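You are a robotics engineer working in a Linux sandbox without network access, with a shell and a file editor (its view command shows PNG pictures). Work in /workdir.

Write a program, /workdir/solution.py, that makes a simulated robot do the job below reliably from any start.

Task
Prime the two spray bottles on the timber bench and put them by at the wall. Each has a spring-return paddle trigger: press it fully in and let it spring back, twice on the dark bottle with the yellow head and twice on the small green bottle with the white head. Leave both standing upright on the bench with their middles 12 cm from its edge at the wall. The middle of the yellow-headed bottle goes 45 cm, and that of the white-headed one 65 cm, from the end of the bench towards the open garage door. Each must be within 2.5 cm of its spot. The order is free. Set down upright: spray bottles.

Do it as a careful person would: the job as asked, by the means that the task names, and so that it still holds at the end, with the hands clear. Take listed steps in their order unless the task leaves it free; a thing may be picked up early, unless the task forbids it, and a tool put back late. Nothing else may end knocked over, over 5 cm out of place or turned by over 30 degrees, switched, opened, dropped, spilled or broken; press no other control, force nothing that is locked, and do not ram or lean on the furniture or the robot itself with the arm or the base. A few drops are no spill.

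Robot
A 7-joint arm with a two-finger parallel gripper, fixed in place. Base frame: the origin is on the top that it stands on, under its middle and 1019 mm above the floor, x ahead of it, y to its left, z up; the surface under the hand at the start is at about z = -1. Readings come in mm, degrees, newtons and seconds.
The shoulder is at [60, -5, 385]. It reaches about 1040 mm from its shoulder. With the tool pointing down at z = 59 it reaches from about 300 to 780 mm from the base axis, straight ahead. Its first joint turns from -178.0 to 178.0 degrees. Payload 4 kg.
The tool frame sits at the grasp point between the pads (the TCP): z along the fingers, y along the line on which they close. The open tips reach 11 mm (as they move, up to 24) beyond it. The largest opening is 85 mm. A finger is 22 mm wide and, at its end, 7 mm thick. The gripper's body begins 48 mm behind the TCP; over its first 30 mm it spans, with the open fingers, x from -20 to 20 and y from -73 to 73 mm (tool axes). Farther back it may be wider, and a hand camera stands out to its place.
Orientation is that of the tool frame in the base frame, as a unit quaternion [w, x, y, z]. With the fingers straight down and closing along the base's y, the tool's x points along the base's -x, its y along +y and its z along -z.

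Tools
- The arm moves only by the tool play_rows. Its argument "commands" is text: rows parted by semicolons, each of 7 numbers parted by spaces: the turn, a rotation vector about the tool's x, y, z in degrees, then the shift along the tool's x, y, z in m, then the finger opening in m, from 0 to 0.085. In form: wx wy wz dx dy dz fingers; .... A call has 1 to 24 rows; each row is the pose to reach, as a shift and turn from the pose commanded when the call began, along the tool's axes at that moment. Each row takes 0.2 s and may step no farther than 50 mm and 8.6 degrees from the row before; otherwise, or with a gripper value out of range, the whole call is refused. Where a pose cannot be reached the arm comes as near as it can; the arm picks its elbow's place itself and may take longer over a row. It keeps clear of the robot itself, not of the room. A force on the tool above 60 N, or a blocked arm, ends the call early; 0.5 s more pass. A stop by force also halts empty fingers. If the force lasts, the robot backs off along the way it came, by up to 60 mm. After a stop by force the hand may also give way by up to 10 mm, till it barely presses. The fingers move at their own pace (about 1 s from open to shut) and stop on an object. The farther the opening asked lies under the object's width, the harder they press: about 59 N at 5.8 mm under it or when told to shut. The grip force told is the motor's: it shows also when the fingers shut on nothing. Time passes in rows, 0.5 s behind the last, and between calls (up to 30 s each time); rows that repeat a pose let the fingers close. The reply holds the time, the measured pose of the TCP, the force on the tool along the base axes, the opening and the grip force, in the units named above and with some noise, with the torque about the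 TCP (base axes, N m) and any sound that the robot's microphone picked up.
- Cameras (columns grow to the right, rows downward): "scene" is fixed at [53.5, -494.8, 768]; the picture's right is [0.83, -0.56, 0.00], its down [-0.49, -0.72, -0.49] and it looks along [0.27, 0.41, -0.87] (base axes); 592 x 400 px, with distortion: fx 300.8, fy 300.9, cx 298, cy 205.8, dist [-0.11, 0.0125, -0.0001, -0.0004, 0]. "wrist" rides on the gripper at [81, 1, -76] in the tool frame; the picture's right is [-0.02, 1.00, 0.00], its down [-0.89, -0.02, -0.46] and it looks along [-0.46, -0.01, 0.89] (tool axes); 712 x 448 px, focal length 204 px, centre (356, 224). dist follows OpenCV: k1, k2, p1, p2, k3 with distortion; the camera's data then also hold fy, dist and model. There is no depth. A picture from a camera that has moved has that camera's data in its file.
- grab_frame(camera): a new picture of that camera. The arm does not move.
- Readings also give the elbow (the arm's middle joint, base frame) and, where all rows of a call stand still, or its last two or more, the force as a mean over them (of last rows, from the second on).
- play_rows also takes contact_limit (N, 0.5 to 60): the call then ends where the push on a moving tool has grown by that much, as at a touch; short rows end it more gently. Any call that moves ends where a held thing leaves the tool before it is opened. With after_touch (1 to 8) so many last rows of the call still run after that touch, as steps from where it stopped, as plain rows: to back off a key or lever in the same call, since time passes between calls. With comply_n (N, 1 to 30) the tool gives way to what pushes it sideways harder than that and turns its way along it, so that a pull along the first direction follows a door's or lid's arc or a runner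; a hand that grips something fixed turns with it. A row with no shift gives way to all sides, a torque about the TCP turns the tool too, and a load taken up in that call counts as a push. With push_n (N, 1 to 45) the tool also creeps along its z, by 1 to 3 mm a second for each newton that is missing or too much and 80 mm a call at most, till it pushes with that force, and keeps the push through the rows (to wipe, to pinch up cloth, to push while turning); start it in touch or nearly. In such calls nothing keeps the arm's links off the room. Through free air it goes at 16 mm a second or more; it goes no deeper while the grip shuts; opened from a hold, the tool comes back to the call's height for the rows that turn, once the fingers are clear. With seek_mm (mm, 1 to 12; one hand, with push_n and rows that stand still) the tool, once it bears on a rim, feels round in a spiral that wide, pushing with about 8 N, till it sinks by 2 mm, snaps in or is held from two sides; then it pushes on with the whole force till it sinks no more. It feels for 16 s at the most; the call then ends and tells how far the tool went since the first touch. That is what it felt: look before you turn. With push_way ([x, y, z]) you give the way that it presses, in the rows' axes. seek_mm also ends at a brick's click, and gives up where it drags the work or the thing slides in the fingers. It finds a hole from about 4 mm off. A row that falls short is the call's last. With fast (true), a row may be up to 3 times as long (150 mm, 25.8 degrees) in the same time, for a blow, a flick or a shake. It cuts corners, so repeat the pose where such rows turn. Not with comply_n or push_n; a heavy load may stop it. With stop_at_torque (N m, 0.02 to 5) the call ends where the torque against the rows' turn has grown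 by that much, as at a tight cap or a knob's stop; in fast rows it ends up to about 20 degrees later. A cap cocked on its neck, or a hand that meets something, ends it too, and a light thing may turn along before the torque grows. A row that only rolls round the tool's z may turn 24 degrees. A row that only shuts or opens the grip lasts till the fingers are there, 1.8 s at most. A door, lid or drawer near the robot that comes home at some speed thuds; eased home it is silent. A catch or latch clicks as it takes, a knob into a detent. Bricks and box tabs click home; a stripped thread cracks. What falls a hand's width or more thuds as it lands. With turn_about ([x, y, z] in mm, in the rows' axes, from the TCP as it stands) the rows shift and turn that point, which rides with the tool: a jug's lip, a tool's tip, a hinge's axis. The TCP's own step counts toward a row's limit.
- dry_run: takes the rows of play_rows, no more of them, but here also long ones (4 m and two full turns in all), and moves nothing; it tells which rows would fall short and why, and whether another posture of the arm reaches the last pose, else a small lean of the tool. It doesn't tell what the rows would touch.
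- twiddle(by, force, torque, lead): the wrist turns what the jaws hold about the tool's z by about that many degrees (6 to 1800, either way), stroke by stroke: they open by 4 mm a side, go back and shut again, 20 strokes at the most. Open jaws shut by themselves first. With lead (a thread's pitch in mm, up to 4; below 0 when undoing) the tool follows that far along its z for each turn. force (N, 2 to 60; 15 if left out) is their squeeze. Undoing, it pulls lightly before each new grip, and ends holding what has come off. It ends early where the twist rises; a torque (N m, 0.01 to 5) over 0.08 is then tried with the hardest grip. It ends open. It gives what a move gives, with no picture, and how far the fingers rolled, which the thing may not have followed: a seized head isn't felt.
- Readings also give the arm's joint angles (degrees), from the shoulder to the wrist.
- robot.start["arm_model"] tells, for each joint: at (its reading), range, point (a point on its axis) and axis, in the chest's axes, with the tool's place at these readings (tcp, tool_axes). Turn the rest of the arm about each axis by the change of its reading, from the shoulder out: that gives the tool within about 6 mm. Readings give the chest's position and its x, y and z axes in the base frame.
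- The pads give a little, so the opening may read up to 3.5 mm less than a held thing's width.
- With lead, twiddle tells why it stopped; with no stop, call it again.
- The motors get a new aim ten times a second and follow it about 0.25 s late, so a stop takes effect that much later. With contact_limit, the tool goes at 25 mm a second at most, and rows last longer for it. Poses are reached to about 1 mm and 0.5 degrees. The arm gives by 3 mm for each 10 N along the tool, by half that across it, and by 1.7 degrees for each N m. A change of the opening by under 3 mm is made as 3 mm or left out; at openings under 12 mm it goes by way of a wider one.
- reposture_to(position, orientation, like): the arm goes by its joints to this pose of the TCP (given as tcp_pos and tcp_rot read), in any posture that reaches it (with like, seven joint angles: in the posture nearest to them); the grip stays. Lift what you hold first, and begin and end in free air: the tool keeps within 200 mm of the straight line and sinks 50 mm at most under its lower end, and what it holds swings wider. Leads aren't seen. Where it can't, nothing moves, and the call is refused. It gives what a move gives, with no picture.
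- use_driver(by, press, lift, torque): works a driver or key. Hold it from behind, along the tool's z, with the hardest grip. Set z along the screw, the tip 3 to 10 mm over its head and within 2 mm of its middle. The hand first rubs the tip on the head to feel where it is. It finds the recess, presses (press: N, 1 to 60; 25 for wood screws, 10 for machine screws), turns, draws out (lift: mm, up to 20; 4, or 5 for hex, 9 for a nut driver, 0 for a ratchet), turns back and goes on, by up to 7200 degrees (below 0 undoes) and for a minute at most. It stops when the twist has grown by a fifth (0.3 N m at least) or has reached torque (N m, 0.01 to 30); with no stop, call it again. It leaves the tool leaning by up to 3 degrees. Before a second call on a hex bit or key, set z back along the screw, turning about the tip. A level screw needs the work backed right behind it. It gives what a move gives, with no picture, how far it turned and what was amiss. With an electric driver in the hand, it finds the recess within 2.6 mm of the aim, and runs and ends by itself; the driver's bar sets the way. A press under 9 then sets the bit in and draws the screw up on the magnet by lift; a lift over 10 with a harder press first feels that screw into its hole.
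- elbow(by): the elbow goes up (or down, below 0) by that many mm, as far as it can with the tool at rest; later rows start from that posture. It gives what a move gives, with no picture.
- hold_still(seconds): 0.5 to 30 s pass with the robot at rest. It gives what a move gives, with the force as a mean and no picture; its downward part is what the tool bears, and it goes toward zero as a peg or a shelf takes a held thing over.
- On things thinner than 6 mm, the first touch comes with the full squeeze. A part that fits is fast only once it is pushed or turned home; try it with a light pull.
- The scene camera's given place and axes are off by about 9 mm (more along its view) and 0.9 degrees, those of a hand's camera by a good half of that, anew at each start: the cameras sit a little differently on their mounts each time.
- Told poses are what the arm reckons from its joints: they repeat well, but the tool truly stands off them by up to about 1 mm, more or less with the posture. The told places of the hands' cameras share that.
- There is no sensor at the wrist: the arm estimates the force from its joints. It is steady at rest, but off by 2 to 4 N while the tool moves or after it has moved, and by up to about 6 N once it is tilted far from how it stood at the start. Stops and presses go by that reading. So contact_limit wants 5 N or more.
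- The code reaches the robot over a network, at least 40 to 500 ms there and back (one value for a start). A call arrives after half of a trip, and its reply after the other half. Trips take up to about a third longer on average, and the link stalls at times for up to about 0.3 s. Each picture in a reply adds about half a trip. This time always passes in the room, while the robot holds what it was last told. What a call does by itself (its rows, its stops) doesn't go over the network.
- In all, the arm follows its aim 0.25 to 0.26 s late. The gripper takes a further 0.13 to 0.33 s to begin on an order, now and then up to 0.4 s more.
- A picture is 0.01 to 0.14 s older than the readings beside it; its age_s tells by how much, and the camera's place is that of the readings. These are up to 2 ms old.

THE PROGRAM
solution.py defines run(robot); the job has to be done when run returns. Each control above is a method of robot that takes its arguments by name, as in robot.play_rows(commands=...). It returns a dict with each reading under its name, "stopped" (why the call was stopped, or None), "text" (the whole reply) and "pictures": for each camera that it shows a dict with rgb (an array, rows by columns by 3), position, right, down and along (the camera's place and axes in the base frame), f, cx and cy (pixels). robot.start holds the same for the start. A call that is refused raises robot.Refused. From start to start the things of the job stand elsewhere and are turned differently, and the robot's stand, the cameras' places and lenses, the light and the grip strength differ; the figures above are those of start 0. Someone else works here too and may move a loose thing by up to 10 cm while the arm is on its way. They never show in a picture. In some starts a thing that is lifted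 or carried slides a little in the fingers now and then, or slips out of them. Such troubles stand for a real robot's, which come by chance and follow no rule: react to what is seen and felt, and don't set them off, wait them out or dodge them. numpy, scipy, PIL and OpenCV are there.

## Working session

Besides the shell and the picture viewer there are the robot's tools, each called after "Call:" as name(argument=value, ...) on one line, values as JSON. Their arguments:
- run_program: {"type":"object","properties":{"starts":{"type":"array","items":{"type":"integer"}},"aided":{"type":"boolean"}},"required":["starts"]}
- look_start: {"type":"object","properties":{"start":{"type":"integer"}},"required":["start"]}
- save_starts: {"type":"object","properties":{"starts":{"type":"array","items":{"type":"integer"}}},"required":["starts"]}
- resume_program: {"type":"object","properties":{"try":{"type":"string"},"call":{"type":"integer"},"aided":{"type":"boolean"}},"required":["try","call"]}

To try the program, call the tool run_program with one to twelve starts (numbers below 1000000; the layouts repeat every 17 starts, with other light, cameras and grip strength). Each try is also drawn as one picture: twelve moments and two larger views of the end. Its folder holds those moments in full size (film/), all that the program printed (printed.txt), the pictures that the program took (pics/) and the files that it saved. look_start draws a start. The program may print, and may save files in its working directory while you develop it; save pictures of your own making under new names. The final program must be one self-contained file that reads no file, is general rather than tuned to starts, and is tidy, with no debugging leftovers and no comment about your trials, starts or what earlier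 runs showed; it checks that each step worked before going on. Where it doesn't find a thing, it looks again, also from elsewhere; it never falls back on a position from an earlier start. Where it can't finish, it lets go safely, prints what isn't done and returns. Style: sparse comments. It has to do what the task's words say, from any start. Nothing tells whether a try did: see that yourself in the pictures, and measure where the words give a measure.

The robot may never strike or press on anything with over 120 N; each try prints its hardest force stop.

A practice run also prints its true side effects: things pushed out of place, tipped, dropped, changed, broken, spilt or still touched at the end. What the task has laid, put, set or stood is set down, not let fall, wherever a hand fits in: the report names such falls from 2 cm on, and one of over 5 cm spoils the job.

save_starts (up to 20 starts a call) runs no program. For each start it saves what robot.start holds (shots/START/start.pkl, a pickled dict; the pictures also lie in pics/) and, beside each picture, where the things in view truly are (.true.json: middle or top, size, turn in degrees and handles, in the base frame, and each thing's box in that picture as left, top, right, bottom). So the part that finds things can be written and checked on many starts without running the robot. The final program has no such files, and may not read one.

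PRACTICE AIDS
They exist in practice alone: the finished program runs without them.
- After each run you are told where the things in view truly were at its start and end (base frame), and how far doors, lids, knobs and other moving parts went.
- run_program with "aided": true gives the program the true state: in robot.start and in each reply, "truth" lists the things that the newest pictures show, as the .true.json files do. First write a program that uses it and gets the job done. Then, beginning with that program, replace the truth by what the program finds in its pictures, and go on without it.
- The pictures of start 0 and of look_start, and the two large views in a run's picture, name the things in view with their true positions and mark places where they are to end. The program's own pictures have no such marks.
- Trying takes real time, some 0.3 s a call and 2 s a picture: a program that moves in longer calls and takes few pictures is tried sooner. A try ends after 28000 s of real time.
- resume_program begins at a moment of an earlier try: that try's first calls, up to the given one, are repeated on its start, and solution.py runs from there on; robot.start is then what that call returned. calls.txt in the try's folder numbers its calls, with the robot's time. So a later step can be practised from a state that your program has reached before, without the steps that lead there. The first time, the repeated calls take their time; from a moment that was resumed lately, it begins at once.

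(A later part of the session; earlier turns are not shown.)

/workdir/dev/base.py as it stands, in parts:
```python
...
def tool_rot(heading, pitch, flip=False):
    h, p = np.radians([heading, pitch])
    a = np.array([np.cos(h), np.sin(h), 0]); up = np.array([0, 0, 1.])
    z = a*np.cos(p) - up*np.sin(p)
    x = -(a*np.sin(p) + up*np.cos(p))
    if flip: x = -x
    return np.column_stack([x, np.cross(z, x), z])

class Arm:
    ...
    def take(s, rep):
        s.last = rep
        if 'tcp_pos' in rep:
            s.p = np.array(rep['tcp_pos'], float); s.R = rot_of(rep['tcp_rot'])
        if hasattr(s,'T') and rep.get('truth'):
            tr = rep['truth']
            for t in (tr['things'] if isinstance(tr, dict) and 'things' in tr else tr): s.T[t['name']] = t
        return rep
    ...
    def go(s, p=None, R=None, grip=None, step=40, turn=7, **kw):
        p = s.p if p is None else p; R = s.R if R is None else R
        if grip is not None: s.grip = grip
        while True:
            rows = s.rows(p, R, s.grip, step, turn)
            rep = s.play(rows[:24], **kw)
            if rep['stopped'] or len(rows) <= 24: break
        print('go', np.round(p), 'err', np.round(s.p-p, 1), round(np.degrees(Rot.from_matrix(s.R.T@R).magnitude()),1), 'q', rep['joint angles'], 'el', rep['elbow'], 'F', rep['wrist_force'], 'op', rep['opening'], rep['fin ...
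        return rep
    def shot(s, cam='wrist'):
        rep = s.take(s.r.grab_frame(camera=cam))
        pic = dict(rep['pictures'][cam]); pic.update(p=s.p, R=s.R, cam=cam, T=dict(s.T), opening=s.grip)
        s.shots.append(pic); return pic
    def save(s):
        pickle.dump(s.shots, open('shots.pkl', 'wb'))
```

```bash
cd /workdir; ls runs/003_start11 runs/003_start11/pics; head -c 3500 runs/003_start11/printed.txt; head -c 1200 runs/003_start11/calls.txt
```

```text
runs/003_start11:
calls.txt
film
film.png
pics
printed.txt
shots.pkl
solution.py

runs/003_start11/pics:
000_scene.json
000_scene.png
000_wrist.json
000_wrist.png
003_wrist.json
003_wrist.png
006_wrist.json
006_wrist.png
008_wrist.json
008_wrist.png
009_scene.json
009_scene.png
011_wrist.json
011_wrist.png
012_scene.json
012_scene.png
015_wrist.json
015_wrist.png
016_scene.json
016_scene.png
018_wrist.json
018_wrist.png
020_wrist.json
020_wrist.png
024_wrist.json
024_wrist.png
026_wrist.json
026_wrist.png
029_wrist.json
029_wrist.png
030_scene.json
030_scene.png
032_wrist.json
032_wrist.png
033_scene.json
033_scene.png
036_wrist.json
036_wrist.png
037_scene.json
037_scene.png
039_wrist.json
039_wrist.png
042_wrist.json
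042_wrist.png
<class 'list'>
go [543.  45. 380.] err [-0.1  0.   0.2] 0.0 q [-25.4, 34.9, -54.8, 77.6, 28.2, 81.3, 151.6] el [270.1, -109.2, 732.9] F [-1.6, 1.6, 1.7] op 85.1 0.0 None []
time: 1.3
tcp_pos: [542.6, 44.9, 380.2]
tcp_rot: [0.002, 0.0, 1.0, 0.001]
wrist_force: [-1.6, 1.6, 1.7]
moment: [-0.22, -0.23, -0.01]
opening: 85.1
finger_force: 0.0
joint angles: [-25.4, 34.9, -54.8, 77.6, 28.2, 81.3, 151.6]
elbow: [270.1, -109.2, 732.9]
joints allow a turn about the tool's z of: [360.0, -50.0]
chest position: [-0.0, 0.1, 384.7]
chest axes: [[1.0, 0.0, 0.0], [0.0, 1.0, 0.0], [0.0, 0.0, 1.0]]
dict_keys(['stopped', 'text', 'time', 'tcp_pos', 'tcp_rot', 'wrist_force', 'moment', 'opening', 'finger_force', 'joint angles', 'elbow', "joints allow a turn about the tool's z of", 'chest position', 'chest axes', 'truth', 'pictures'])
go [517. -47. 380.] err [ 9.  37.5 -0.6] 40.9 q [-40.6, 90.1, -145.1, 90.0, 77.4, 117.4, 175.2] el [369.1, -287.0, 387.9] F [-0.8, 3.0, 2.0] op 85.1 0.1 None []
taken dict_keys(['stopped', 'text', 'taken', 'truth', 'pictures'])
go [516. -27. 180.] err [  8.8  18.7 197.4] 40.1 q [-40.6, 90.3, -145.0, 90.7, 77.4, 117.2, 175.5] el [368.1, -286.9, 385.8] F [0.5, 3.8, 2.1] op 85.1 0.1 None []
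go [513.  28. 175.] err [ 10.5 -35.5 199.3] 40.2 q [-40.7, 90.7, -144.9, 91.3, 77.4, 117.0, 175.3] el [368.0, -286.9, 382.9] F [0.9, 5.1, 2.1] op 85.1 0.1 None []
go [513.  28. 200.] err [  9.2 -33.6 171.2] 46.4 q [-40.2, 91.9, -146.2, 92.1, 78.0, 117.6, 175.2] el [370.0, -284.9, 374.2] F [0.3, 3.9, 0.6] op 85.1 0.1 None []
go [516. -27. 280.] err [ 6.3 22.3 90.3] 39.3 q [-40.3, 92.2, -146.3, 92.3, 77.9, 117.3, 175.2] el [370.0, -285.0, 371.9] F [0.3, 3.9, 1.1] op 85.1 0.2 None []
go [509. 103. 265.] err [  12.  -105.6  103.3] 48.1 q [-40.1, 92.2, -146.0, 92.6, 77.9, 117.4, 175.3] el [371.0, -284.1, 371.9] F [-0.4, 4.5, 1.8] op 85.1 0.1 None []
go [511.  73. 265.] err [-0.4  0.  -0.2] 0.6 q [-30.6, 70.4, -98.9, 95.1, 69.8, 97.2, 115.7] el [393.0, -212.0, 532.0] F [-0.5, 3.1, 1.5] op 85.1 0.0 None []
go [421.  73. 250.] err [11.8  0.   1.8] 4.8 q [-35.5, 61.8, -101.3, 144.6, 98.5, 84.7, 68.0] el [351.9, -224.0, 589.1] F [-0.1, 3.8, 0.8] op 85.1 0.1 None []
go [433.  73. 380.] err [-0.9 -0.4  0.3] 0.2 q [-46.8, 52.6, -123.3, 129.4, 76.8, 87.4, 88.3] el [275.9, -251.9, 645.0] F [0.3, 2.3, 1.7] op 85.1 0.0 None []
go [826.  24. 380.] err [-187.4   23.4   -0.2] 40.7 q [-40.3, 89.0, -133.0, 90.9, 88.9, 92.5, 175.3] el [370.0, -283.9, 397.1] F [1.1, 2.7, 2.4] op 85.1 0.0 None []
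taken dict_keys(['stopped', 'text', 'taken', 'truth', 'pictures'])
go [827.  44. 211.] err [-188.3    3.8  169.1] 40.8 q [-40.4, 88.9, -132.9, 91.1, 89.0, 92.4, 175.0] el [370.0, -285.1, 397.1] F [1.2, 2.7, 2.4] op 85.1 0.2 None []
go [828.  99. 206.] err [-189.5  -51.   173. ] 40.5 q [-36.8, 92.2, -139.1, 90.8, 93.4, 98.6, 175.6] el [387.0, -265.0, 372.9] F [0.4, 1.7, 2.3] op 85.1 0.0 None []
go [828.  99. 231.] err [-189.4  -51.2  148.3] 44.1 q [-36.8, 92.2, -139.1, 90.8, 93.4, 98.6, 175.6] el [387.0, -265.0, 372.9] F [0.4, 1.8, 2.4] op 85.1 0.1 None []
go [827.  44. 311.] err [-187.5    3.7   68.2] 40.3 q [-36.8, 92.2, -139.1, 90.8, 93.4, 98.6, 175.6] el [387.0, -265.0, 372.9] F [0.5, 1.7, 2.2] op 85.1 0.2 None []
go [831. 174. 296.] err [-192.  -126.2   83.2] 57.0 q [-36.8, 92.2, -139.1, 90.8, 93.4, 98.6, 175.6] el [387.0, -265.0, 372.9] F [0.5, 1.8, 2.2] op 85.1 0.0 None []
go [830. 144. 296.] err [-40.3 -21.4  17.8] 13.2 q [6.5, 73.1, -107.0, 6.8, 102.3, 100.2, 173.6] el [41 1.3 s play_rows
2 4.1 s play_rows
3 4.3 s grab_frame
4 5.2 s play_rows
5 5.4 s grab_frame
6 6.4 s play_rows
7 6.5 s grab_frame
8 6.8 s grab_frame
9 7.7 s play_rows
10 7.8 s grab_frame
11 8.1 s grab_frame
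12 9.0 s play_rows
13 9.9 s play_rows
14 10.1 s grab_frame
15 10.3 s grab_frame
16 12.9 s play_rows
17 13.0 s grab_frame
18 15.0 s play_rows
19 15.1 s grab_frame
20 16.7 s play_rows
21 19.1 s play_rows
22 19.4 s grab_frame
23 20.4 s play_rows
24 20.5 s grab_frame
25 21.7 s play_rows
26 21.9 s grab_frame
27 22.1 s grab_frame
28 23.1 s play_rows
29 23.2 s grab_frame
30 23.5 s grab_frame
31 24.4 s play_rows
32 25.3 s play_rows
33 25.4 s grab_frame
34 25.7 s grab_frame
35 28.5 s play_rows
36 28.7 s grab_frame
37 31.1 s play_rows
38 31.3 s grab_frame
39 32.6 s play_rows
```

View /workdir/runs/003_start11/film.png

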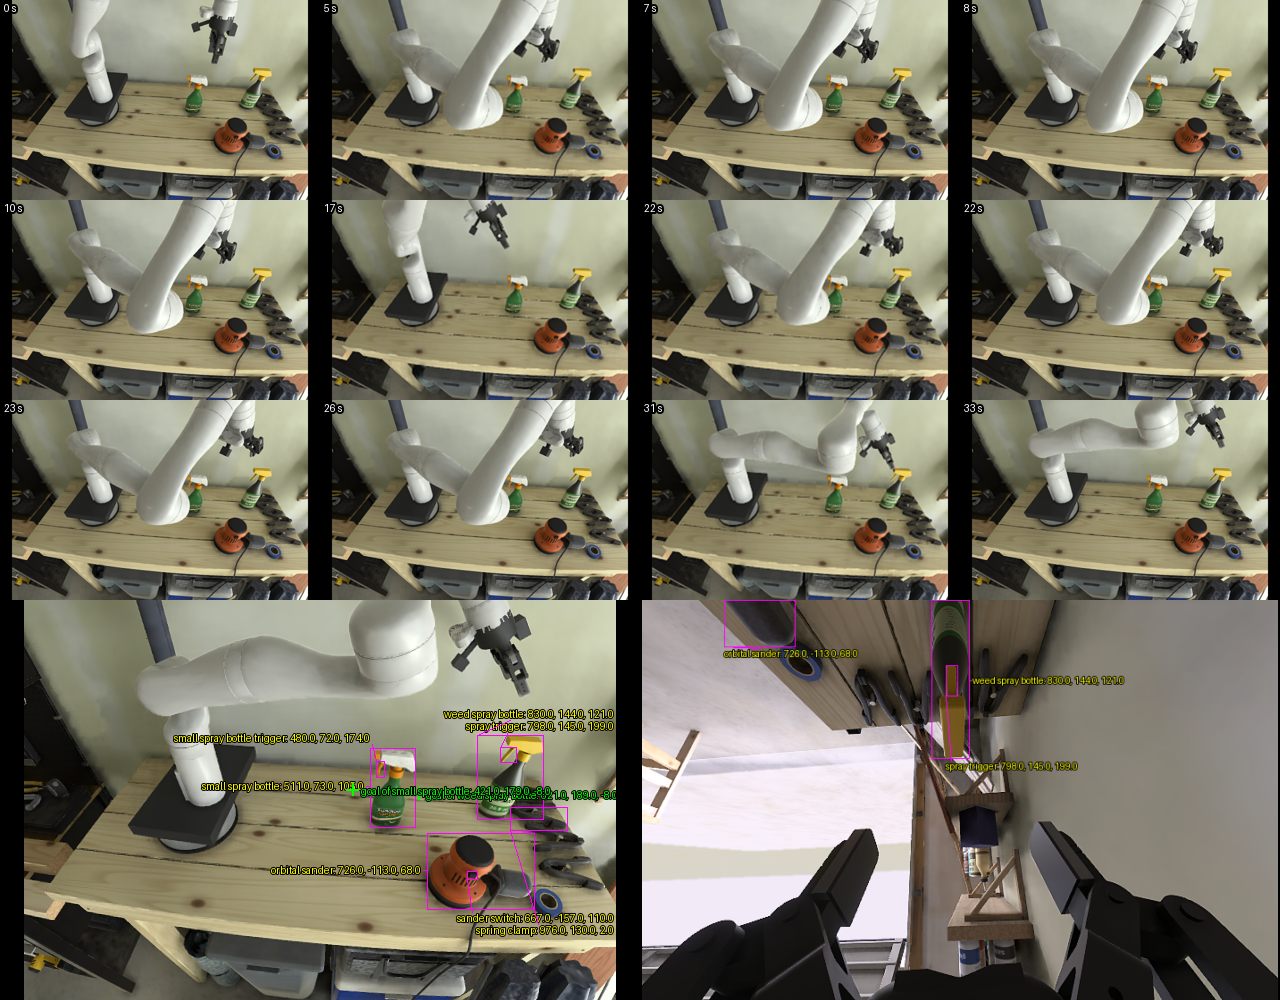

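```bash
cd /workdir; cat > dev/kin.py <<'E'
import sys; sys.path.insert(0,'dev')
from base import *
from scipy.optimize import least_squares
st=pickle.load(open('shots/0/start.pkl','rb')); M=st['arm_model']; C=np.array(st['chest position'])
def fk(q):
    R=np.eye(3); t=np.zeros(3); pts=[]
    for i in range(7):
        p=np.array(M['point'][i]); a=np.array(M['axis'][i]); a/=np.linalg.norm(a)
        pts.append(R@p+t+C)
        Ri=Rot.from_rotvec(a*np.radians(q[i]-M['at'][i])).as_matrix()
        t=t+R@(p-Ri@p); R=R@Ri
    return R@np.array(M['tcp'])+t+C, R@np.array(M['tool_axes']).T, np.array(pts)
lo,hi=np.array(M['range']).T
def ik(p,R,q0):
    def res(q):
        a,b,pts=fk(q)
        return np.r_[a-p,300*Rot.from_matrix(b.T@R).as_rotvec(),0.01*q[2]]
    r=least_squares(res,np.clip(q0,lo+1,hi-1),bounds=(lo,hi))
    return r.x,np.linalg.norm(r.fun[:6])
if __name__=='__main__':
  print(fk([-25.4, 34.9, -54.8, 77.6, 28.2, 81.3, 151.6])[:2])
  for p,h in [((830,144,195),88),((792,262,195),65),((774,284,200),87),((792,148,195),94),((890,200,195),90),((236,180,165),90),((396,149,165),90),((463,-99,150),84),((400,230,165),90),((620,230,195),90)]:
    for pitch in (10,20,30,45,90):
        s=''
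        for flip in (False,True):
            q,e=ik(np.array(p),tool_rot(h,pitch,flip),[0,40,0,80,0,60,90 if flip else -90])
            q2,e2=ik(np.array(p),tool_rot(h,pitch,flip),[0,40,0,80,0,60,-90 if flip else 90])
            if e2<e-.01 or (e2<e+.01 and abs(q2[2])<abs(q[2])): q,e=q2,e2
            s+=f' | {np.round(q).astype(int)} {e:.0f}'
        print(p,h,pitch,s)
E
python3 dev/kin.py
```

```text
(array([542.70196996,  45.28706492, 380.52543139]), array([[-9.99989278e-01,  5.50132815e-04,  4.68375106e-03],
       [ 5.62833919e-04,  9.99996701e-01,  2.60787037e-03],
       [-4.68253799e-03,  2.61079466e-03, -9.99986131e-01]]))
(830, 144, 195) 88 10  | [ -10   99   96    2 -175   93  -79] 37 | [ -10   99   96    2 -175   93  101] 37
(830, 144, 195) 88 20  | [  -9   95  106    2 -175   93  -82] 30 | [  -9   95  106    2 -175   93   98] 30
(830, 144, 195) 88 30  | [  -7   92  115    2 -175   92  -85] 25 | [  -7   92  115    2 -175   92   95] 25
(830, 144, 195) 88 45  | [  -3   88  128    2 -173   92  -90] 22 | [  -3   88  128    2 -173   92   90] 22
(830, 144, 195) 88 90  | [  13   81  132    2 -132   95 -103] 40 | [  13   81  132    2 -132   95   77] 40
(792, 262, 195) 65 10  | [ -1  75   0  66  78 -68 142] 0 | [  -1   75    0   66 -102   68  142] 0
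(792, 262, 195) 65 20  | [  0  70   0  67  86 -59 133] 0 | [  0  70   0  67 -94  59 134] 0
(792, 262, 195) 65 30  | [  2  66   0  66  99 -52 121] 0 | [  2  66   0  66 -81  51 121] 0
(792, 262, 195) 65 45  | [  6  63   0  59 -56  48 -85] 0 | [  6  63   0  59 -56  47  95] 0
(792, 262, 195) 65 90  | [  22   81  132    2 -131   96 -135] 36 | [  22   81  132    2 -131   96   45] 36
(774, 284, 200) 87 10  | [ -2  88   0  30  98 -84 117] 0 | [ -2  88   0  30  98 -84 -63] 0
(774, 284, 200) 87 20  | [ -1  82   0  34 -73  79 -66] 0 | [ -1  82   0  34 -73  79 114] 0
(774, 284, 200) 87 30  | [  1  77   0  35 117 -75 108] 0 | [  1  77   0  36 -63  75 108] 0
(774, 284, 200) 87 45  | [  5  73   0  32 133 -73  96] 0 | [  5  73   0  33 -47  73  96] 0
(774, 284, 200) 87 90  | [  24   80  130    2 -130   97 -115] 30 | [  24   80  130    2 -130   97   65] 30
(792, 148, 195) 94 10  | [ -10   99   98    2 -175  100  -78] 32 | [ -10   99   98    2 -175  100  102] 32
(792, 148, 195) 94 20  | [  -9   95  107    2 -175   99  -80] 24 | [  -9   95  107    2 -175   99  100] 24
(792, 148, 195) 94 30  | [  -7   92  116    2 -175   98  -82] 18 | [  -7   92  116    2 -175   98   98] 18
(792, 148, 195) 94 45  | [  -3   87  119    2 -164   98  -86] 11 | [  -3   87  119    2 -163   98   94] 11
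(792, 148, 195) 94 90  | [  14   80  123    2 -123   99  -98] 15 | [  14   80  123    2 -123   99   82] 14
(890, 200, 195) 90 10  | [  -5   98   96    2 -175   85  -81] 78 | [  -5   98   96    2 -175   85   99] 78
(890, 200, 195) 90 20  | [  -4   95  106    2 -175   84  -84] 72 | [  -4   95  106    2 -175   84   96] 72
(890, 200, 195) 90 30  | [  -2   92  115    2 -175   84  -87] 68 | [  -2   92  115    2 -175   84   93] 68
(890, 200, 195) 90 45  | [   1   88  130    2 -175   84  -92] 66 | [   1   88  130    2 -175   84   88] 66
(890, 200, 195) 90 90  | [  16   82  135    2 -135   88 -104] 88 | [  16   82  135    2 -135   88   76] 88
(236, 180, 165) 90 10  | [-36  79   0 140 -67  60  36] 0 | [ -36   79    0  140  -67   60 -144] 0
(236, 180, 165) 90 20  | [-69  88 -45 145  -9   8 -40] 0 | [-69  89 -45 145  -1   7 132] 0
(236, 180, 165) 90 30  | [ -75  117  -86  145   82   54 -152] 19 | [-75 117 -86 145  82  54  28] 19
(236, 180, 165) 90 45  | [ -57   92  -86  145   85   44 -171] 38 | [-57  92 -86 145  85  44   9] 38
(236, 180, 165) 90 90  | [  45   22    0  141    0   17 -135] 0 | [ 45  22   0 141   0  17  45] 0
(396, 149, 165) 90 10  | [-25  69   0 115 -66  78   4] 0 | [ -23   69    2  115  -67   80 -175] 0
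(396, 149, 165) 90 20  | [-23  62   0 119 -67  70   1] 0 | [ -14   62   12  120  -72   80 -175] 0
(396, 149, 165) 90 30  | [-20  54   0 123 -69  61  -3] 0 | [-23  54  -5 123 -67  57 175] 0
(396, 149, 165) 90 45  | [-12  43   0 127 -69  48 -14] 0 | [-12  43   0 127 -69  48 166] 0
(396, 149, 165) 90 90  | [  24   30    0  120    0   30 -114] 0 | [ 24  30   0 120   0  30  66] 0
(463, -99, 150) 84 10  | [-47  76   0  78 132 -98 160] 0 | [-47  76   0  78 -48  98 161] 0
(463, -99, 150) 84 20  | [-46  69   0  83 134 -89 159] 0 | [-46  69   0  83 -46  89 159] 0
(463, -99, 150) 84 30  | [-44  62   0  89 -44  80 -22] 0 | [-44  62   0  89 -44  80 158] 0
(463, -99, 150) 84 45  | [-40  53   0  97 -40  66 -27] 0 | [-40  53   0  97 -40  66 153] 0
(463, -99, 150) 84 90  | [-14  36   0 112   0  32 -82] 0 | [-14  36   0 112   0  32  98] 0
(400, 230, 165) 90 10  | [-13  70   0 119 -79  78   9] 0 | [ -13   70    0  119  -79   78 -171] 0
(400, 230, 165) 90 20  | [-10  62   0 123 -81  69   5] 0 | [ -10   62    1  123  -82   70 -175] 0
(400, 230, 165) 90 30  | [ -7  54   0 126 -83  60  -1] 0 | [-24  57 -24 125 -76  41 175] 0
(400, 230, 165) 90 45  | [  2  43   0 127 -82  46 -14] 0 | [  2  43   0 127 -82  46 166] 0
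(400, 230, 165) 90 90  | [  34   34    0  112    0   34 -124] 0 | [ 34  34   0 112   0  34  56] 0
(620, 230, 195) 90 10  | [ -8  72   0  77 -78  85 -31] 0 | [ -8  72   0  77 -78  85 149] 0
(620, 230, 195) 90 20  | [ -6  66   0  79 -73  77 -36] 0 | [ -6  66   0  80 -73  77 144] 0
(620, 230, 195) 90 30  | [ -4  60   0  81 -67  69 -42] 0 | [ -4  60   0  81 -67  69 138] 0
(620, 230, 195) 90 45  | [  1  53   0  82 -55  59 -55] 0 | [  1  53   0  82 -55  59 125] 0
(620, 230, 195) 90 90  | [  22   51    0   67    0   62 -112] 0 | [22 51  0 67  0 62 68] 0
```

```bash
cd /workdir; cat > dev/e1.py <<'E'
def unwind(A):
    A.go(A.p*[1,1,0]+[0,0,400])
    A.go([520,0,400])
    sg = np.sign(A.last['joint angles'][6])
    A.go(R=tool_rot(-90*sg, 90))
    A.go(R=tool_rot(0, 90, True))
def run(robot):
    A = Arm(robot)
    unwind(A); A.shot()
    A.go(R=tool_rot(90, 90))
    for name in ('small spray bottle', 'weed spray bottle'):
        t = A.T[name]; c = np.array(t['centre']); top = t['foot_top_z'][1]
        h = t['yaw']+90; a = np.array([np.cos(np.radians(h)), np.sin(np.radians(h)), 0])
        c0 = c*[1,1,0]
        A.go(c0-a*120+[0,0,380], tool_rot(h, 45)); A.shot()
        A.go(c0-a*60+[0,0,top-10], tool_rot(h, 45)); A.shot()
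        A.go(c0-a*40+[0,0,top-25], tool_rot(h, 35)); A.shot(); A.shot('scene')
        A.go(c0-a*60+[0,0,top+60], tool_rot(h, 45))
        A.go(c0+a*80+[0,0,top+45], tool_rot(h, 90)); A.shot(); A.shot('scene')
        A.go(c0+[-60,0,top+45], tool_rot(h-90, 90, True)); A.shot()
        A.go(c0+[-110,0,top+10], tool_rot(h-90, 50, True)); A.shot()
        A.go(A.p*[1,1,0]+[0,0,380]); A.go(R=tool_rot(90, 90))
    A.save()
E
cat dev/base.py dev/e1.py > solution.py
```

```text
(no output)
```

Call:
run_program(starts=[7], aided=true)

```text
start 7: the program ran to its end; ended at 65 s after 40 calls; force stops 0; side effects: none; picture: runs/004_start7/film.png
truly, at the start (base frame, mm): spray trigger middle [648.0, 131.0, 211.0], turned to -0.0 degrees (shut 0.0, open 24.0); small spray bottle trigger middle [463.0, -68.0, 188.0], turned to -0.0 degrees (shut 0.0, open 20.0); weed spray bottle middle [682.0, 133.0, 130.0], turned 2.0 degrees; timber bench top top [333.0, 65.0, -5.0], turned 3.0 degrees; small spray bottle middle [494.0, -67.0, 115.0], turned 3.0 degrees; sander switch middle [616.0, -108.0, 115.0], slid to 0.0 (shut 0.0, open 12.0); orbital sander middle [675.0, -64.0, 73.0], turned -5.0 degrees
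truly, at the end (base frame, mm): spray trigger middle [648.0, 131.0, 211.0], turned to -0.0 degrees (shut 0.0, open 24.0); small spray bottle trigger middle [463.0, -68.0, 188.0], turned to -0.0 degrees (shut 0.0, open 20.0); weed spray bottle middle [682.0, 133.0, 130.0], turned 2.0 degrees; timber bench top top [333.0, 65.0, -5.0], turned 3.0 degrees; small spray bottle middle [494.0, -67.0, 115.0], turned 3.0 degrees; sander switch middle [616.0, -108.0, 115.0], slid to 0.0 (shut 0.0, open 12.0); orbital sander middle [675.0, -64.0, 73.0], turned -5.0 degrees; sander pad middle [627.0, -60.0, 1.0], turned to 0.0 degrees (shut 0.0, open 360.0)
truly, parts that move: spray trigger turns from 0 (shut) to 24 (open) degrees: -0 at the start, -0 to -0 on the way, -0 at the end; small spray bottle trigger turns from 0 (shut) to 20 (open) degrees: -0 at the start, -0 to -0 on the way, -0 at the end; sander switch slides from 0 (shut) to 12 (open) mm: 0 at the start, 0 to 0 on the way, 0 at the end; sander pad turns from 0 (shut) to 360 (open) degrees: 0 at the start, 0 to 0 on the way, 0 at the end
1.] err [ 0.4  0.7 -0.6] 0.4 q [-32.5, 57.8, 11.9, 78.2, -44.8, 93.5, -26.3] el [358.0, -195.9, 608.0] F [0.7, 2.4, -0.6] op 85.3 0.0 None []
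go [ 497. -127.  296.] err [0.1 0.3 0.5] 0.6 q [-29.2, 45.3, 15.5, 77.3, -39.9, 95.4, -33.8] el [319.1, -151.1, 679.9] F [0.6, 1.8, -1.5] op 85.3 0.1 None []
go [490.  13. 281.] err [-0.5 -0.3  0.4] 0.3 q [19.6, 25.0, 25.6, 101.3, -12.9, 56.8, -76.0] el [231.9, 55.0, 764.9] F [-0.3, 0.4, 0.8] op 85.3 0.1 None []
go [434. -67. 281.] err [ 0.6 -0.2  0. ] 0.4 q [-5.2, 18.4, 6.5, 109.6, -2.3, 52.2, 16.1] el [193.0, -17.1, 783.9] F [0.5, 0.4, -0.5] op 85.3 0.1 None []
go [384. -67. 246.] err [14.4 -0.1 10.1] 11.7 q [-50.7, 9.2, -31.8, 142.7, -62.1, 7.1, 84.0] el [96.1, -54.0, 801.0] F [-0.2, 0.9, 0.9] op 85.3 0.1 None []
go [398. -67. 380.] err [ 0.1  1.4 -0.7] 0.3 q [-38.2, -9.9, -13.6, 127.7, -24.6, 38.7, 43.6] el [-2.0, 41.0, 799.0] F [0.3, 0.1, 0.3] op 85.3 0.1 None []
go [398. -66. 379.] err [-0.5 -0.6  1.1] 0.3 q [-40.8, 9.4, -34.3, 103.0, 5.8, 69.5, -85.2] el [105.0, -47.9, 799.7] F [-0.7, -0.2, -1.3] op 85.3 0.1 None []
go [686.  13. 380.] err [ 0.3 -0.8 -0.6] 0.2 q [-27.8, 61.0, -39.1, 35.1, -11.2, 96.2, -84.2] el [381.1, -177.1, 593.0] F [0.9, 3.2, -0.6] op 85.3 0.0 None []
go [684.  73. 255.] err [ 0.5 -0.1  1.3] 0.2 q [-27.4, 64.6, -39.6, 54.1, -9.8, 74.6, -79.1] el [393.2, -180.1, 569.0] F [-0.6, 1.2, 0.8] op 85.3 0.0 None []
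go [683.  93. 240.] err [-0.7  0.6 -1.1] 0.2 q [-29.5, 70.8, -43.1, 54.3, -14.2, 74.0, -74.9] el [401.0, -200.8, 528.0] F [1.2, 3.5, 0.0] op 85.3 0.1 None []
go [684.  73. 325.] err [-0.7  0.1  0. ] 0.3 q [-26.8, 60.3, -41.0, 49.6, -10.0, 81.4, -84.0] el [380.9, -170.1, 597.0] F [0.5, 2.1, -0.5] op 85.3 0.2 None []
go [679. 213. 310.] err [ 0.5 -1.3  0.4] 0.2 q [13.7, 55.2, -17.9, 37.6, 14.7, 88.5, -112.4] el [396.2, 76.0, 627.0] F [0.1, -0.1, -0.1] op 85.3 0.0 None []
go [622. 133. 310.] err [-0.2  1.   0.1] 0.2 q [-4.6, 46.4, -39.5, 63.7, 27.8, 78.6, -28.9] el [359.9, -31.0, 678.0] F [0.2, 0.2, -0.7] op 85.3 0.0 None []
go [572. 133. 275.] err [-0.5  0.4  0.3] 0.3 q [5.7, 24.4, -21.0, 122.6, 101.9, 21.7, -115.2] el [231.1, 10.9, 769.0] F [-0.2, 0.5, 0.0] op 85.3 0.2 None []
go [572. 133. 380.] err [-0.1  0.   0.5] 0.1 q [-14.3, 15.9, -44.5, 112.6, 59.1, 30.4, -69.4] el [166.1, -35.0, 790.9] F [-0.4, 1.4, -0.9] op 85.3 0.0 None []
go [571. 133. 380.] err [ 0.1  0.1 -0.3] 0.1 q [-3.2, 35.4, -33.9, 67.6, 18.9, 82.3, -118.1] el [300.0, -19.8, 729.8] F [-0.8, -0.8, 0.4] op 85.3 0.0 None []
```

```bash
cd /workdir; cat > dev/show.py <<'E'
import pickle,cv2,numpy as np,sys
S=pickle.load(open(sys.argv[1]+'/shots.pkl','rb'))
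idx=eval(sys.argv[2]) if len(sys.argv)>2 else range(len(S))
sc=float(sys.argv[3]) if len(sys.argv)>3 else .7
nc=int(sys.argv[4]) if len(sys.argv)>4 else 4
crop=eval(sys.argv[5]) if len(sys.argv)>5 else None
ims=[]
for i in idx:
    im=cv2.resize(S[i]['rgb'][:,:,::-1],(712,448))
    if crop: im=im[crop[1]:crop[3],crop[0]:crop[2]]
    im=cv2.resize(im,None,fx=sc,fy=sc,interpolation=cv2.INTER_AREA if sc<1 else cv2.INTER_CUBIC)
    cv2.putText(im,str(i),(5,22),0,.8,(0,0,255),2); ims.append(im)
while len(ims)%nc: ims.append(ims[0]*0)
cv2.imwrite('dev/o.jpg',np.vstack([np.hstack(ims[k:k+nc]) for k in range(0,len(ims),nc)]),[1,90])
E
python3 dev/show.py runs/004_start7 "[0,1,2,3,4,5,7,9,10,11,12,13,15,16]" .6
```

```text
(no output)
```

View /workdir/dev/o.jpg

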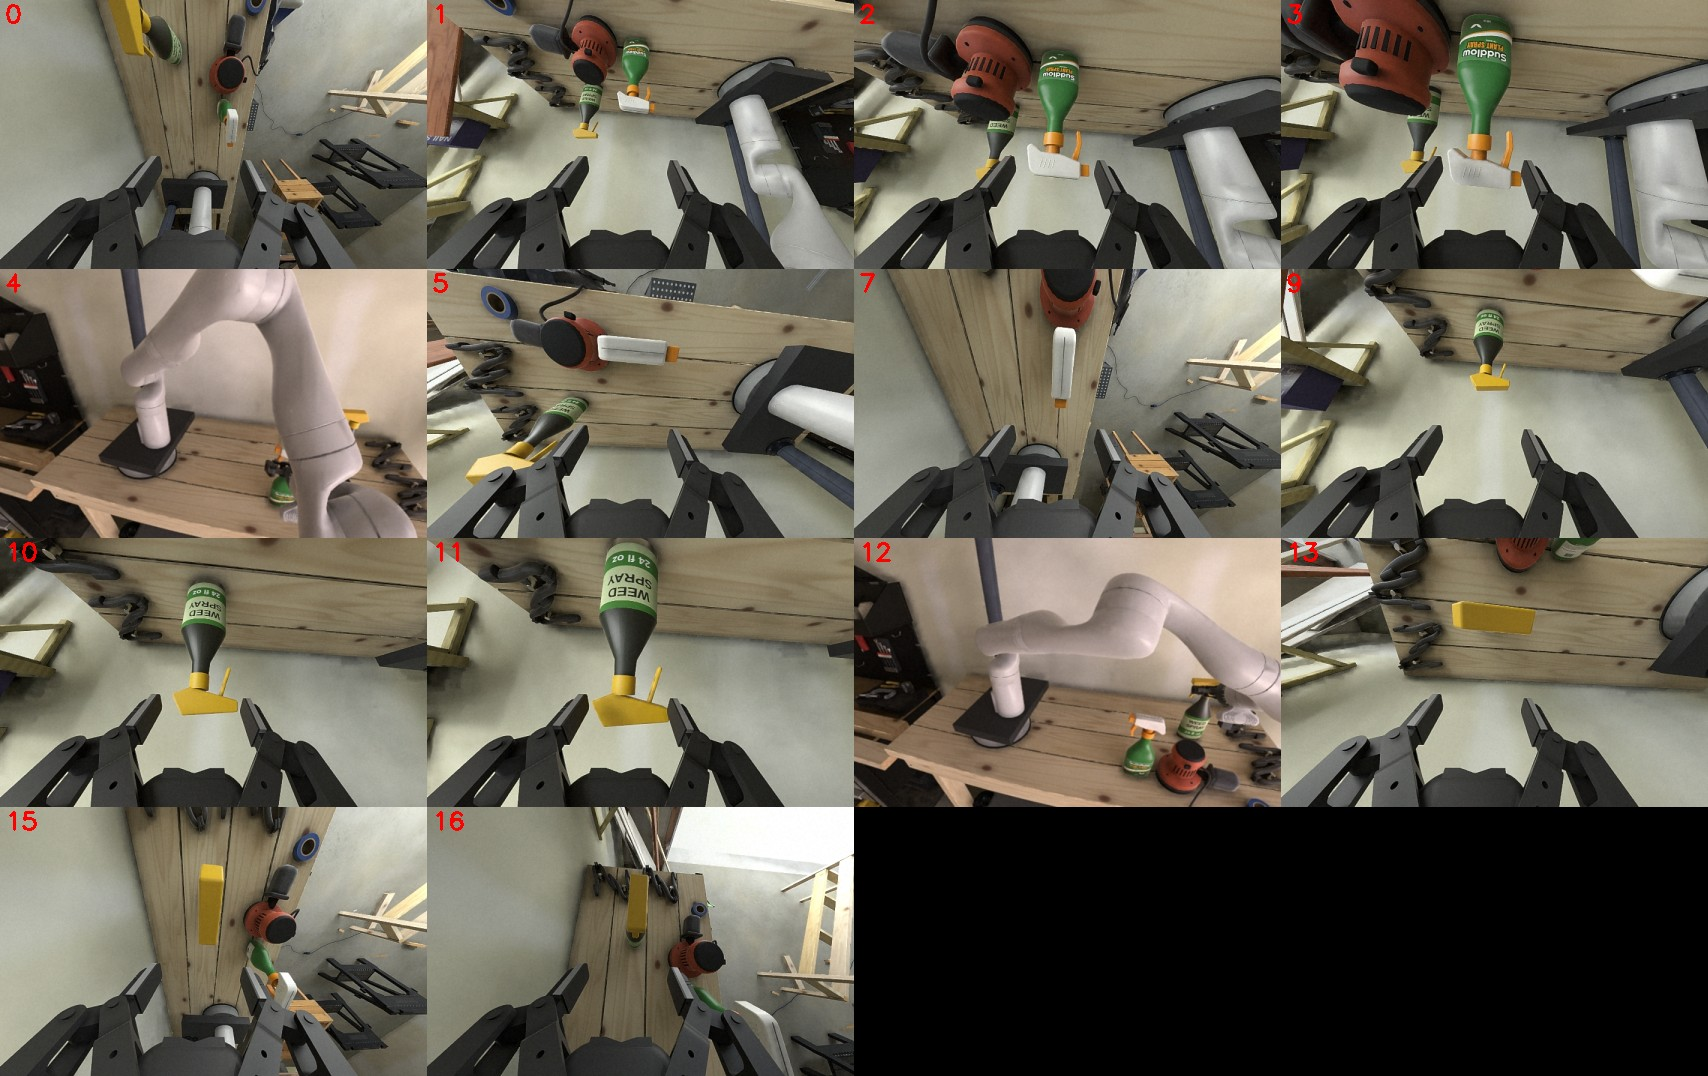

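```bash
cd /workdir; cat > dev/rect.py <<'E'
import pickle,cv2,numpy as np,sys
S=pickle.load(open('runs/004_start7/shots.pkl','rb'))
def proj(c,P):
    d=P-c['position']; z=d@c['along']
    return np.stack([c['cx']+c['f']*(d@c['right'])/z,c['cy']+c['f']*(d@c['down'])/z],-1)-.5
out=[]
for i,n,tn in ((3,'small spray bottle','small spray bottle trigger'),(11,'weed spray bottle','spray trigger')):
    c=S[i];t=c['T'][n];print(t,c['T'][tn]); y=np.radians(t['yaw']); e=np.array([np.cos(y),np.sin(y),0]); o=np.array(t['centre']); o[2]=t['foot_top_z'][0]
    k=3.5
    u,v=np.meshgrid(np.arange(-70,70,1/k),np.arange(290,-10,-1/k))
    P=o+u[...,None]*e+v[...,None]*[0,0,1]
    m=proj(c,P).astype('f4')
    im=cv2.remap(c['rgb'][:,:,::-1],m[...,0],m[...,1],cv2.INTER_CUBIC)
    for a in range(-60,70,20):
        cv2.line(im,(int((a+70)*k),0),(int((a+70)*k),2000),(255,0,0),1);cv2.putText(im,str(a),(int((a+70)*k),12),0,.4,(0,0,255))
    for a in range(0,290,20):
        cv2.line(im,(0,int((290-a)*k)),(2000,int((290-a)*k)),(255,0,0),1);cv2.putText(im,str(a),(0,int((290-a)*k)),0,.4,(0,0,255))
    for key in ('pivot','centre'):
        p=np.array(c['T'][tn][key])-o; cv2.circle(im,(int((p@e+70)*k),int((290-p[2])*k)),3,(0,0,255),-1)
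    out.append(im)
cv2.imwrite('dev/o.jpg',np.hstack(out))
E
python3 dev/rect.py
```

```text
{'name': 'small spray bottle', 'centre': [494.0, -67.0, 115.0], 'size': [98.0, 51.0, 241.0], 'yaw': 3.0, 'tilt': 0, 'foot_top_z': [-5.0, 236.0]} {'name': 'small spray bottle trigger', 'centre': [463.0, -68.0, 188.0], 'handles': [[456.0, -68.0, 183.0]], 'moves': 'turns', 'axis': [0.05, -1.0, 0.0], 'pivot': [467.0, -68.0, 213.0], 'now': -0.0, 'shut_open': [0.0, 20.0]}
{'name': 'weed spray bottle', 'centre': [682.0, 133.0, 130.0], 'size': [103.0, 56.0, 270.0], 'yaw': 2.0, 'tilt': 0, 'foot_top_z': [-5.0, 265.0]} {'name': 'spray trigger', 'centre': [648.0, 131.0, 211.0], 'moves': 'turns', 'axis': [0.04, -1.0, 0.0], 'pivot': [656.0, 132.0, 238.0], 'now': -0.0, 'shut_open': [0.0, 24.0]}
```

View /workdir/dev/o.jpg

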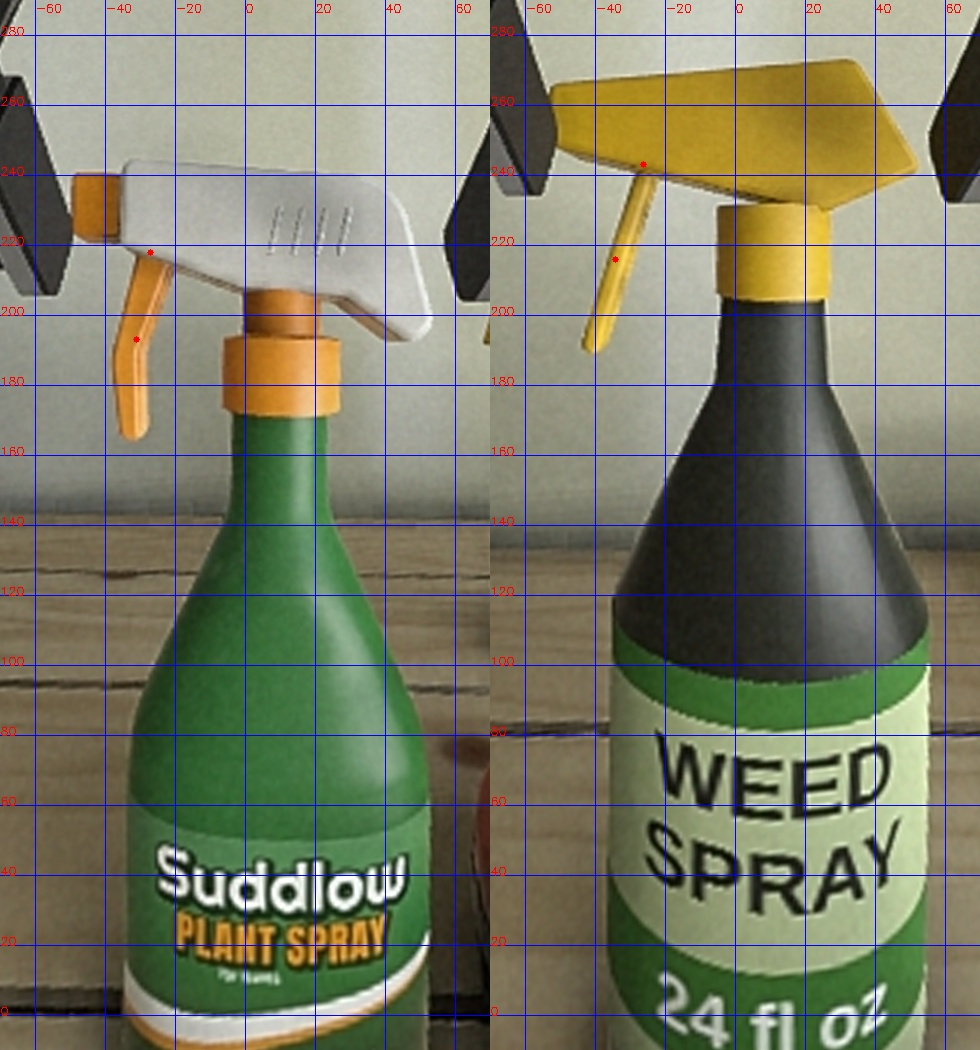

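```bash
cd /workdir; sed -i "s/, list(rep\['pictures'\]))/)/" dev/base.py; cat > dev/e2.py <<'E'
def hv(deg): return np.array([np.cos(np.radians(deg)), np.sin(np.radians(deg)), 0])
UP=np.array([0,0,1.])
def survey(A):
    A.go(A.p*[1,1,0]+[0,0,400]); A.shot()
    A.go([520,0,400])
    sg = np.sign(A.last['joint angles'][6])
    A.go(R=tool_rot(-90*sg, 90)); A.shot()
    A.go([420,100,400],tool_rot(0, 90, True)); A.shot()
    A.go([560,-120,400],tool_rot(0, 65, True)); A.shot()
    A.go([800,-80,400],tool_rot(0, 55, True)); A.shot()
    A.go([780,130,400],tool_rot(0, 55, True)); A.shot()
    A.go([620,60,380],tool_rot(90, 70)); A.shot()
    A.go([420,0,380],tool_rot(90, 60)); A.shot(); A.shot('scene')
def run(robot):
    A = Arm(robot)
    survey(A)
    b=A.T['timber bench top']; by=b['yaw']
    for name,gx,pitch in (('small spray bottle',45,90), ('weed spray bottle',245,60)):
        goal=np.array(b['top'])+hv(by)*gx+hv(by+90)*160; goal[2]=0
        for k in range(2):
            t = A.T[name]; top = t['foot_top_z'][1]; h=t['yaw']
            c=np.array(t['centre'])*[1,1,0]+hv(h)*10
            R=tool_rot(h,pitch,True)
            A.go(c+UP*(380 if k==0 else top+45),R,60); A.shot()
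        t = A.T[name]; h=t['yaw']; c=np.array(t['centre'])*[1,1,0]+hv(h)*10;  R=tool_rot(h,pitch,True)
        A.go(c+UP*(top+45),R)
        A.go(c+UP*(top-16),R,step=20); A.shot()
        A.go(grip=0); A.shot()
        z=A.p[2]
        A.go(A.p+UP*18,step=6); A.shot(); print(A.T[name]); print(A.take(robot.hold_still(seconds=.5))['wrist_force'])
        h2=by+np.clip(h-by,-15,10)
        A.go(goal+hv(h2)*6+UP*(z+18),tool_rot(h2,pitch,True),step=15,turn=3); A.shot(); print(A.T[name]); print(A.last['text'][-200:])
        A.go(A.p*[1,1,0]+UP*(z-2),step=2,contact_limit=6); A.shot(); print(A.T[name])
        A.go(grip=60)
        A.go(A.p+UP*60,step=20); A.shot(); print(A.T[name], goal)
        A.go(A.p*[1,1,0]+UP*380); A.shot()
    for name,tn,fz,front,back in (('weed spray bottle','spray trigger',194/270,-43/103,27/103),('small spray bottle','small spray bottle trigger',166/241,-37/98,27/98)):
        t = A.T[name]; h=t['yaw']; L=t['size'][0]
        c=np.array(t['centre'])*[1,1,0]+UP*(t['foot_top_z'][0]+fz*t['size'][2])
        R=tool_rot(h+90,18); a=hv(h+90); e=hv(h)
        mid=c+e*L*(front+back)/2
        A.go((mid-a*110)*[1,1,0]+UP*380,tool_rot(h+90,50),85); A.shot()
        A.go(mid-a*100+UP*30,R); A.shot()
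        A.go(mid-a*45+UP*5,R); A.shot()
        A.go(mid,R,step=10); A.shot(); A.shot('scene')
        W=L*(back-front)
        for rep in range(2):
            for g in ([W+3,W-3,W-7,W-11,W-15,W-19,W-23,W-27,W-31] if rep==0 else [W+3,W-31]):
                A.go(mid+e*max(0,min(W-g,20 if fz>.7 else 13))/2,R,g,step=2)
                A.shot(); print('   trig',A.T[tn]['now'],A.T[name]['centre'],A.T[name]['tilt'],A.T[name]['yaw'], round(g,1))
            A.go(mid,R,85,step=4); A.shot();  print('   trig',A.T[tn]['now'],A.T[name])
        A.go(mid-a*100+UP*20,R,step=20)
        A.go((mid-a*110)*[1,1,0]+UP*380,tool_rot(h+90,50),85); A.shot()
    A.save()
E
cat dev/base.py dev/e2.py > solution.py
```

```text
(no output)
```

Call:
run_program(starts=[11], aided=true)

```text
start 11: the program ran to its end; ended at 143 s after 136 calls; force stops 0; side effects: none; picture: runs/005_start11/film.png
truly, at the start (base frame, mm): spray trigger middle [798.0, 145.0, 199.0], turned to -0.0 degrees (shut 0.0, open 24.0); small spray bottle trigger middle [480.0, 72.0, 174.0], turned to -0.0 degrees (shut 0.0, open 20.0); weed spray bottle middle [830.0, 144.0, 121.0], turned -2.0 degrees; timber bench top top [384.0, 17.0, -10.0], turned 3.0 degrees; small spray bottle middle [511.0, 73.0, 105.0], turned 3.0 degrees; sander switch middle [667.0, -157.0, 110.0], slid to 0.0 (shut 0.0, open 12.0); orbital sander middle [726.0, -113.0, 68.0], turned -5.0 degrees; sander pad middle [678.0, -109.0, -3.0], turned to 0.0 degrees (shut 0.0, open 360.0)
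truly, at the end (base frame, mm): spray trigger middle [579.0, 191.0, 199.0], turned to -0.0 degrees (shut 0.0, open 24.0); small spray bottle trigger middle [387.0, 179.0, 174.0], turned to -0.0 degrees (shut 0.0, open 20.0); weed spray bottle middle [611.0, 190.0, 121.0], turned -2.0 degrees; timber bench top top [384.0, 17.0, -10.0], turned 3.0 degrees; small spray bottle middle [417.0, 181.0, 105.0], turned 3.0 degrees; sander switch middle [667.0, -157.0, 110.0], slid to 0.0 (shut 0.0, open 12.0)
truly, parts that move: spray trigger turns from 0 (shut) to 24 (open) degrees: -0 at the start, -0 to 24 on the way, -0 at the end; small spray bottle trigger turns from 0 (shut) to 20 (open) degrees: -0 at the start, -0 to 20 on the way, -0 at the end; sander switch slides from 0 (shut) to 12 (open) mm: 0 at the start, 0 to 0 on the way, 0 at the end; sander pad turns from 0 (shut) to 360 (open) degrees: 0 at the start, 0 to 0 on the way, 0 at the end
-21.3, 66.1, -4.8, 113.3, -67.0, 68.4, -2.3] el [416.0, -145.1, 556.0] F [-2.0, 3.6, 2.2] op 53.5 5.1 None
   trig 13.9 [417.0, 180.0, 106.0] 1 2.0 54.3
go [417. 177. 148.] err [ 0.2  0.7 -0.1] 0.3 q [-21.1, 66.0, -4.8, 113.0, -67.0, 68.4, -2.9] el [417.0, -143.1, 556.1] F [-1.8, 3.3, 1.7] op 49.6 5.8 None
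   trig 20.0 [417.0, 181.0, 106.0] 1 2.0 50.3
go [417. 177. 148.] err [-0.4  0.3 -0.1] 0.5 q [-20.9, 65.6, -4.7, 113.0, -66.7, 68.2, -2.9] el [416.0, -141.1, 559.1] F [-1.5, 3.4, 1.4] op 49.3 16.7 None
   trig 20.0 [416.0, 181.0, 105.0] 1 3.0 46.3
go [417. 177. 148.] err [ 0.1 -0.2 -0. ] 0.3 q [-21.0, 66.1, -4.7, 112.6, -66.5, 68.8, -3.2] el [417.0, -142.8, 555.9] F [-1.4, 4.1, 1.4] op 49.3 28.3 None
   trig 20.0 [416.0, 181.0, 106.0] 1 3.0 42.3
go [417. 177. 148.] err [ 0.3 -0.3 -0.1] 0.3 q [-21.0, 65.7, -4.7, 113.2, -67.0, 68.2, -3.0] el [416.0, -142.8, 558.0] F [-1.7, 3.8, 1.0] op 49.3 28.3 None
   trig 20.0 [416.0, 181.0, 106.0] 1 2.0 38.3
go [417. 177. 148.] err [-0.2 -0.2 -0. ] 0.2 q [-21.0, 65.9, -4.7, 112.9, -66.7, 68.5, -3.3] el [415.9, -143.0, 557.0] F [-2.2, 4.1, 0.7] op 49.3 28.0 None
   trig 20.0 [415.0, 181.0, 106.0] 1 3.0 34.3
go [411. 177. 148.] err [-0.1  1.1  1. ] 0.3 q [-21.2, 65.7, -4.7, 114.1, -66.9, 68.0, -2.3] el [415.1, -143.9, 557.8] F [-1.4, 3.8, 1.7] op 85.1 0.1 None
   trig -0.0 {'name': 'small spray bottle', 'centre': [419.0, 180.0, 105.0], 'size': [100.0, 52.0, 230.0], 'yaw': 2.0, 'tilt': 0, 'foot_top_z': [-10.0, 220.0]}
go [411. 177. 148.] err [ 0.3 -0.4 -0.8] 0.2 q [-21.5, 66.0, -4.7, 114.0, -66.8, 68.0, -1.6] el [415.0, -146.1, 557.1] F [-0.8, 3.0, 2.4] op 68.3 0.0 None
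   trig -0.0 [419.0, 180.0, 105.0] 0 2.0 68.3
go [417. 177. 148.] err [-0.7 -0.5 -0.5] 0.3 q [-21.3, 66.2, -4.8, 112.9, -66.7, 68.6, -2.8] el [416.1, -145.0, 554.9] F [-0.9, 3.0, 1.4] op 48.7 29.9 None
   trig 20.0 [414.0, 182.0, 106.0] 1 2.0 34.3
go [411. 177. 148.] err [0.3 0.8 0.8] 0.2 q [-21.3, 65.7, -4.8, 114.2, -67.0, 67.9, -2.0] el [415.1, -144.1, 559.0] F [-1.0, 3.7, 1.9] op 85.1 0.1 None
   trig -0.0 {'name': 'small spray bottle', 'centre': [418.0, 181.0, 105.0], 'size': [100.0, 52.0, 230.0], 'yaw': 3.0, 'tilt': 0, 'foot_top_z': [-10.0, 220.0]}
go [416.  77. 168.] err [ 0.3 -1.3 -0.3] 0.4 q [-29.7, 63.5, 1.3, 106.5, -54.8, 78.7, -8.3] el [384.0, -191.1, 573.1] F [-2.9, 6.8, 2.1] op 85.1 0.0 None
go [417.  67. 380.] err [-1.6  0.6  0.7] 0.4 q [-12.8, 16.8, 9.1, 105.9, -39.0, 79.9, -50.0] el [179.0, -32.0, 787.3] F [-0.1, 3.3, 1.8] op 85.1 0.1 None
```

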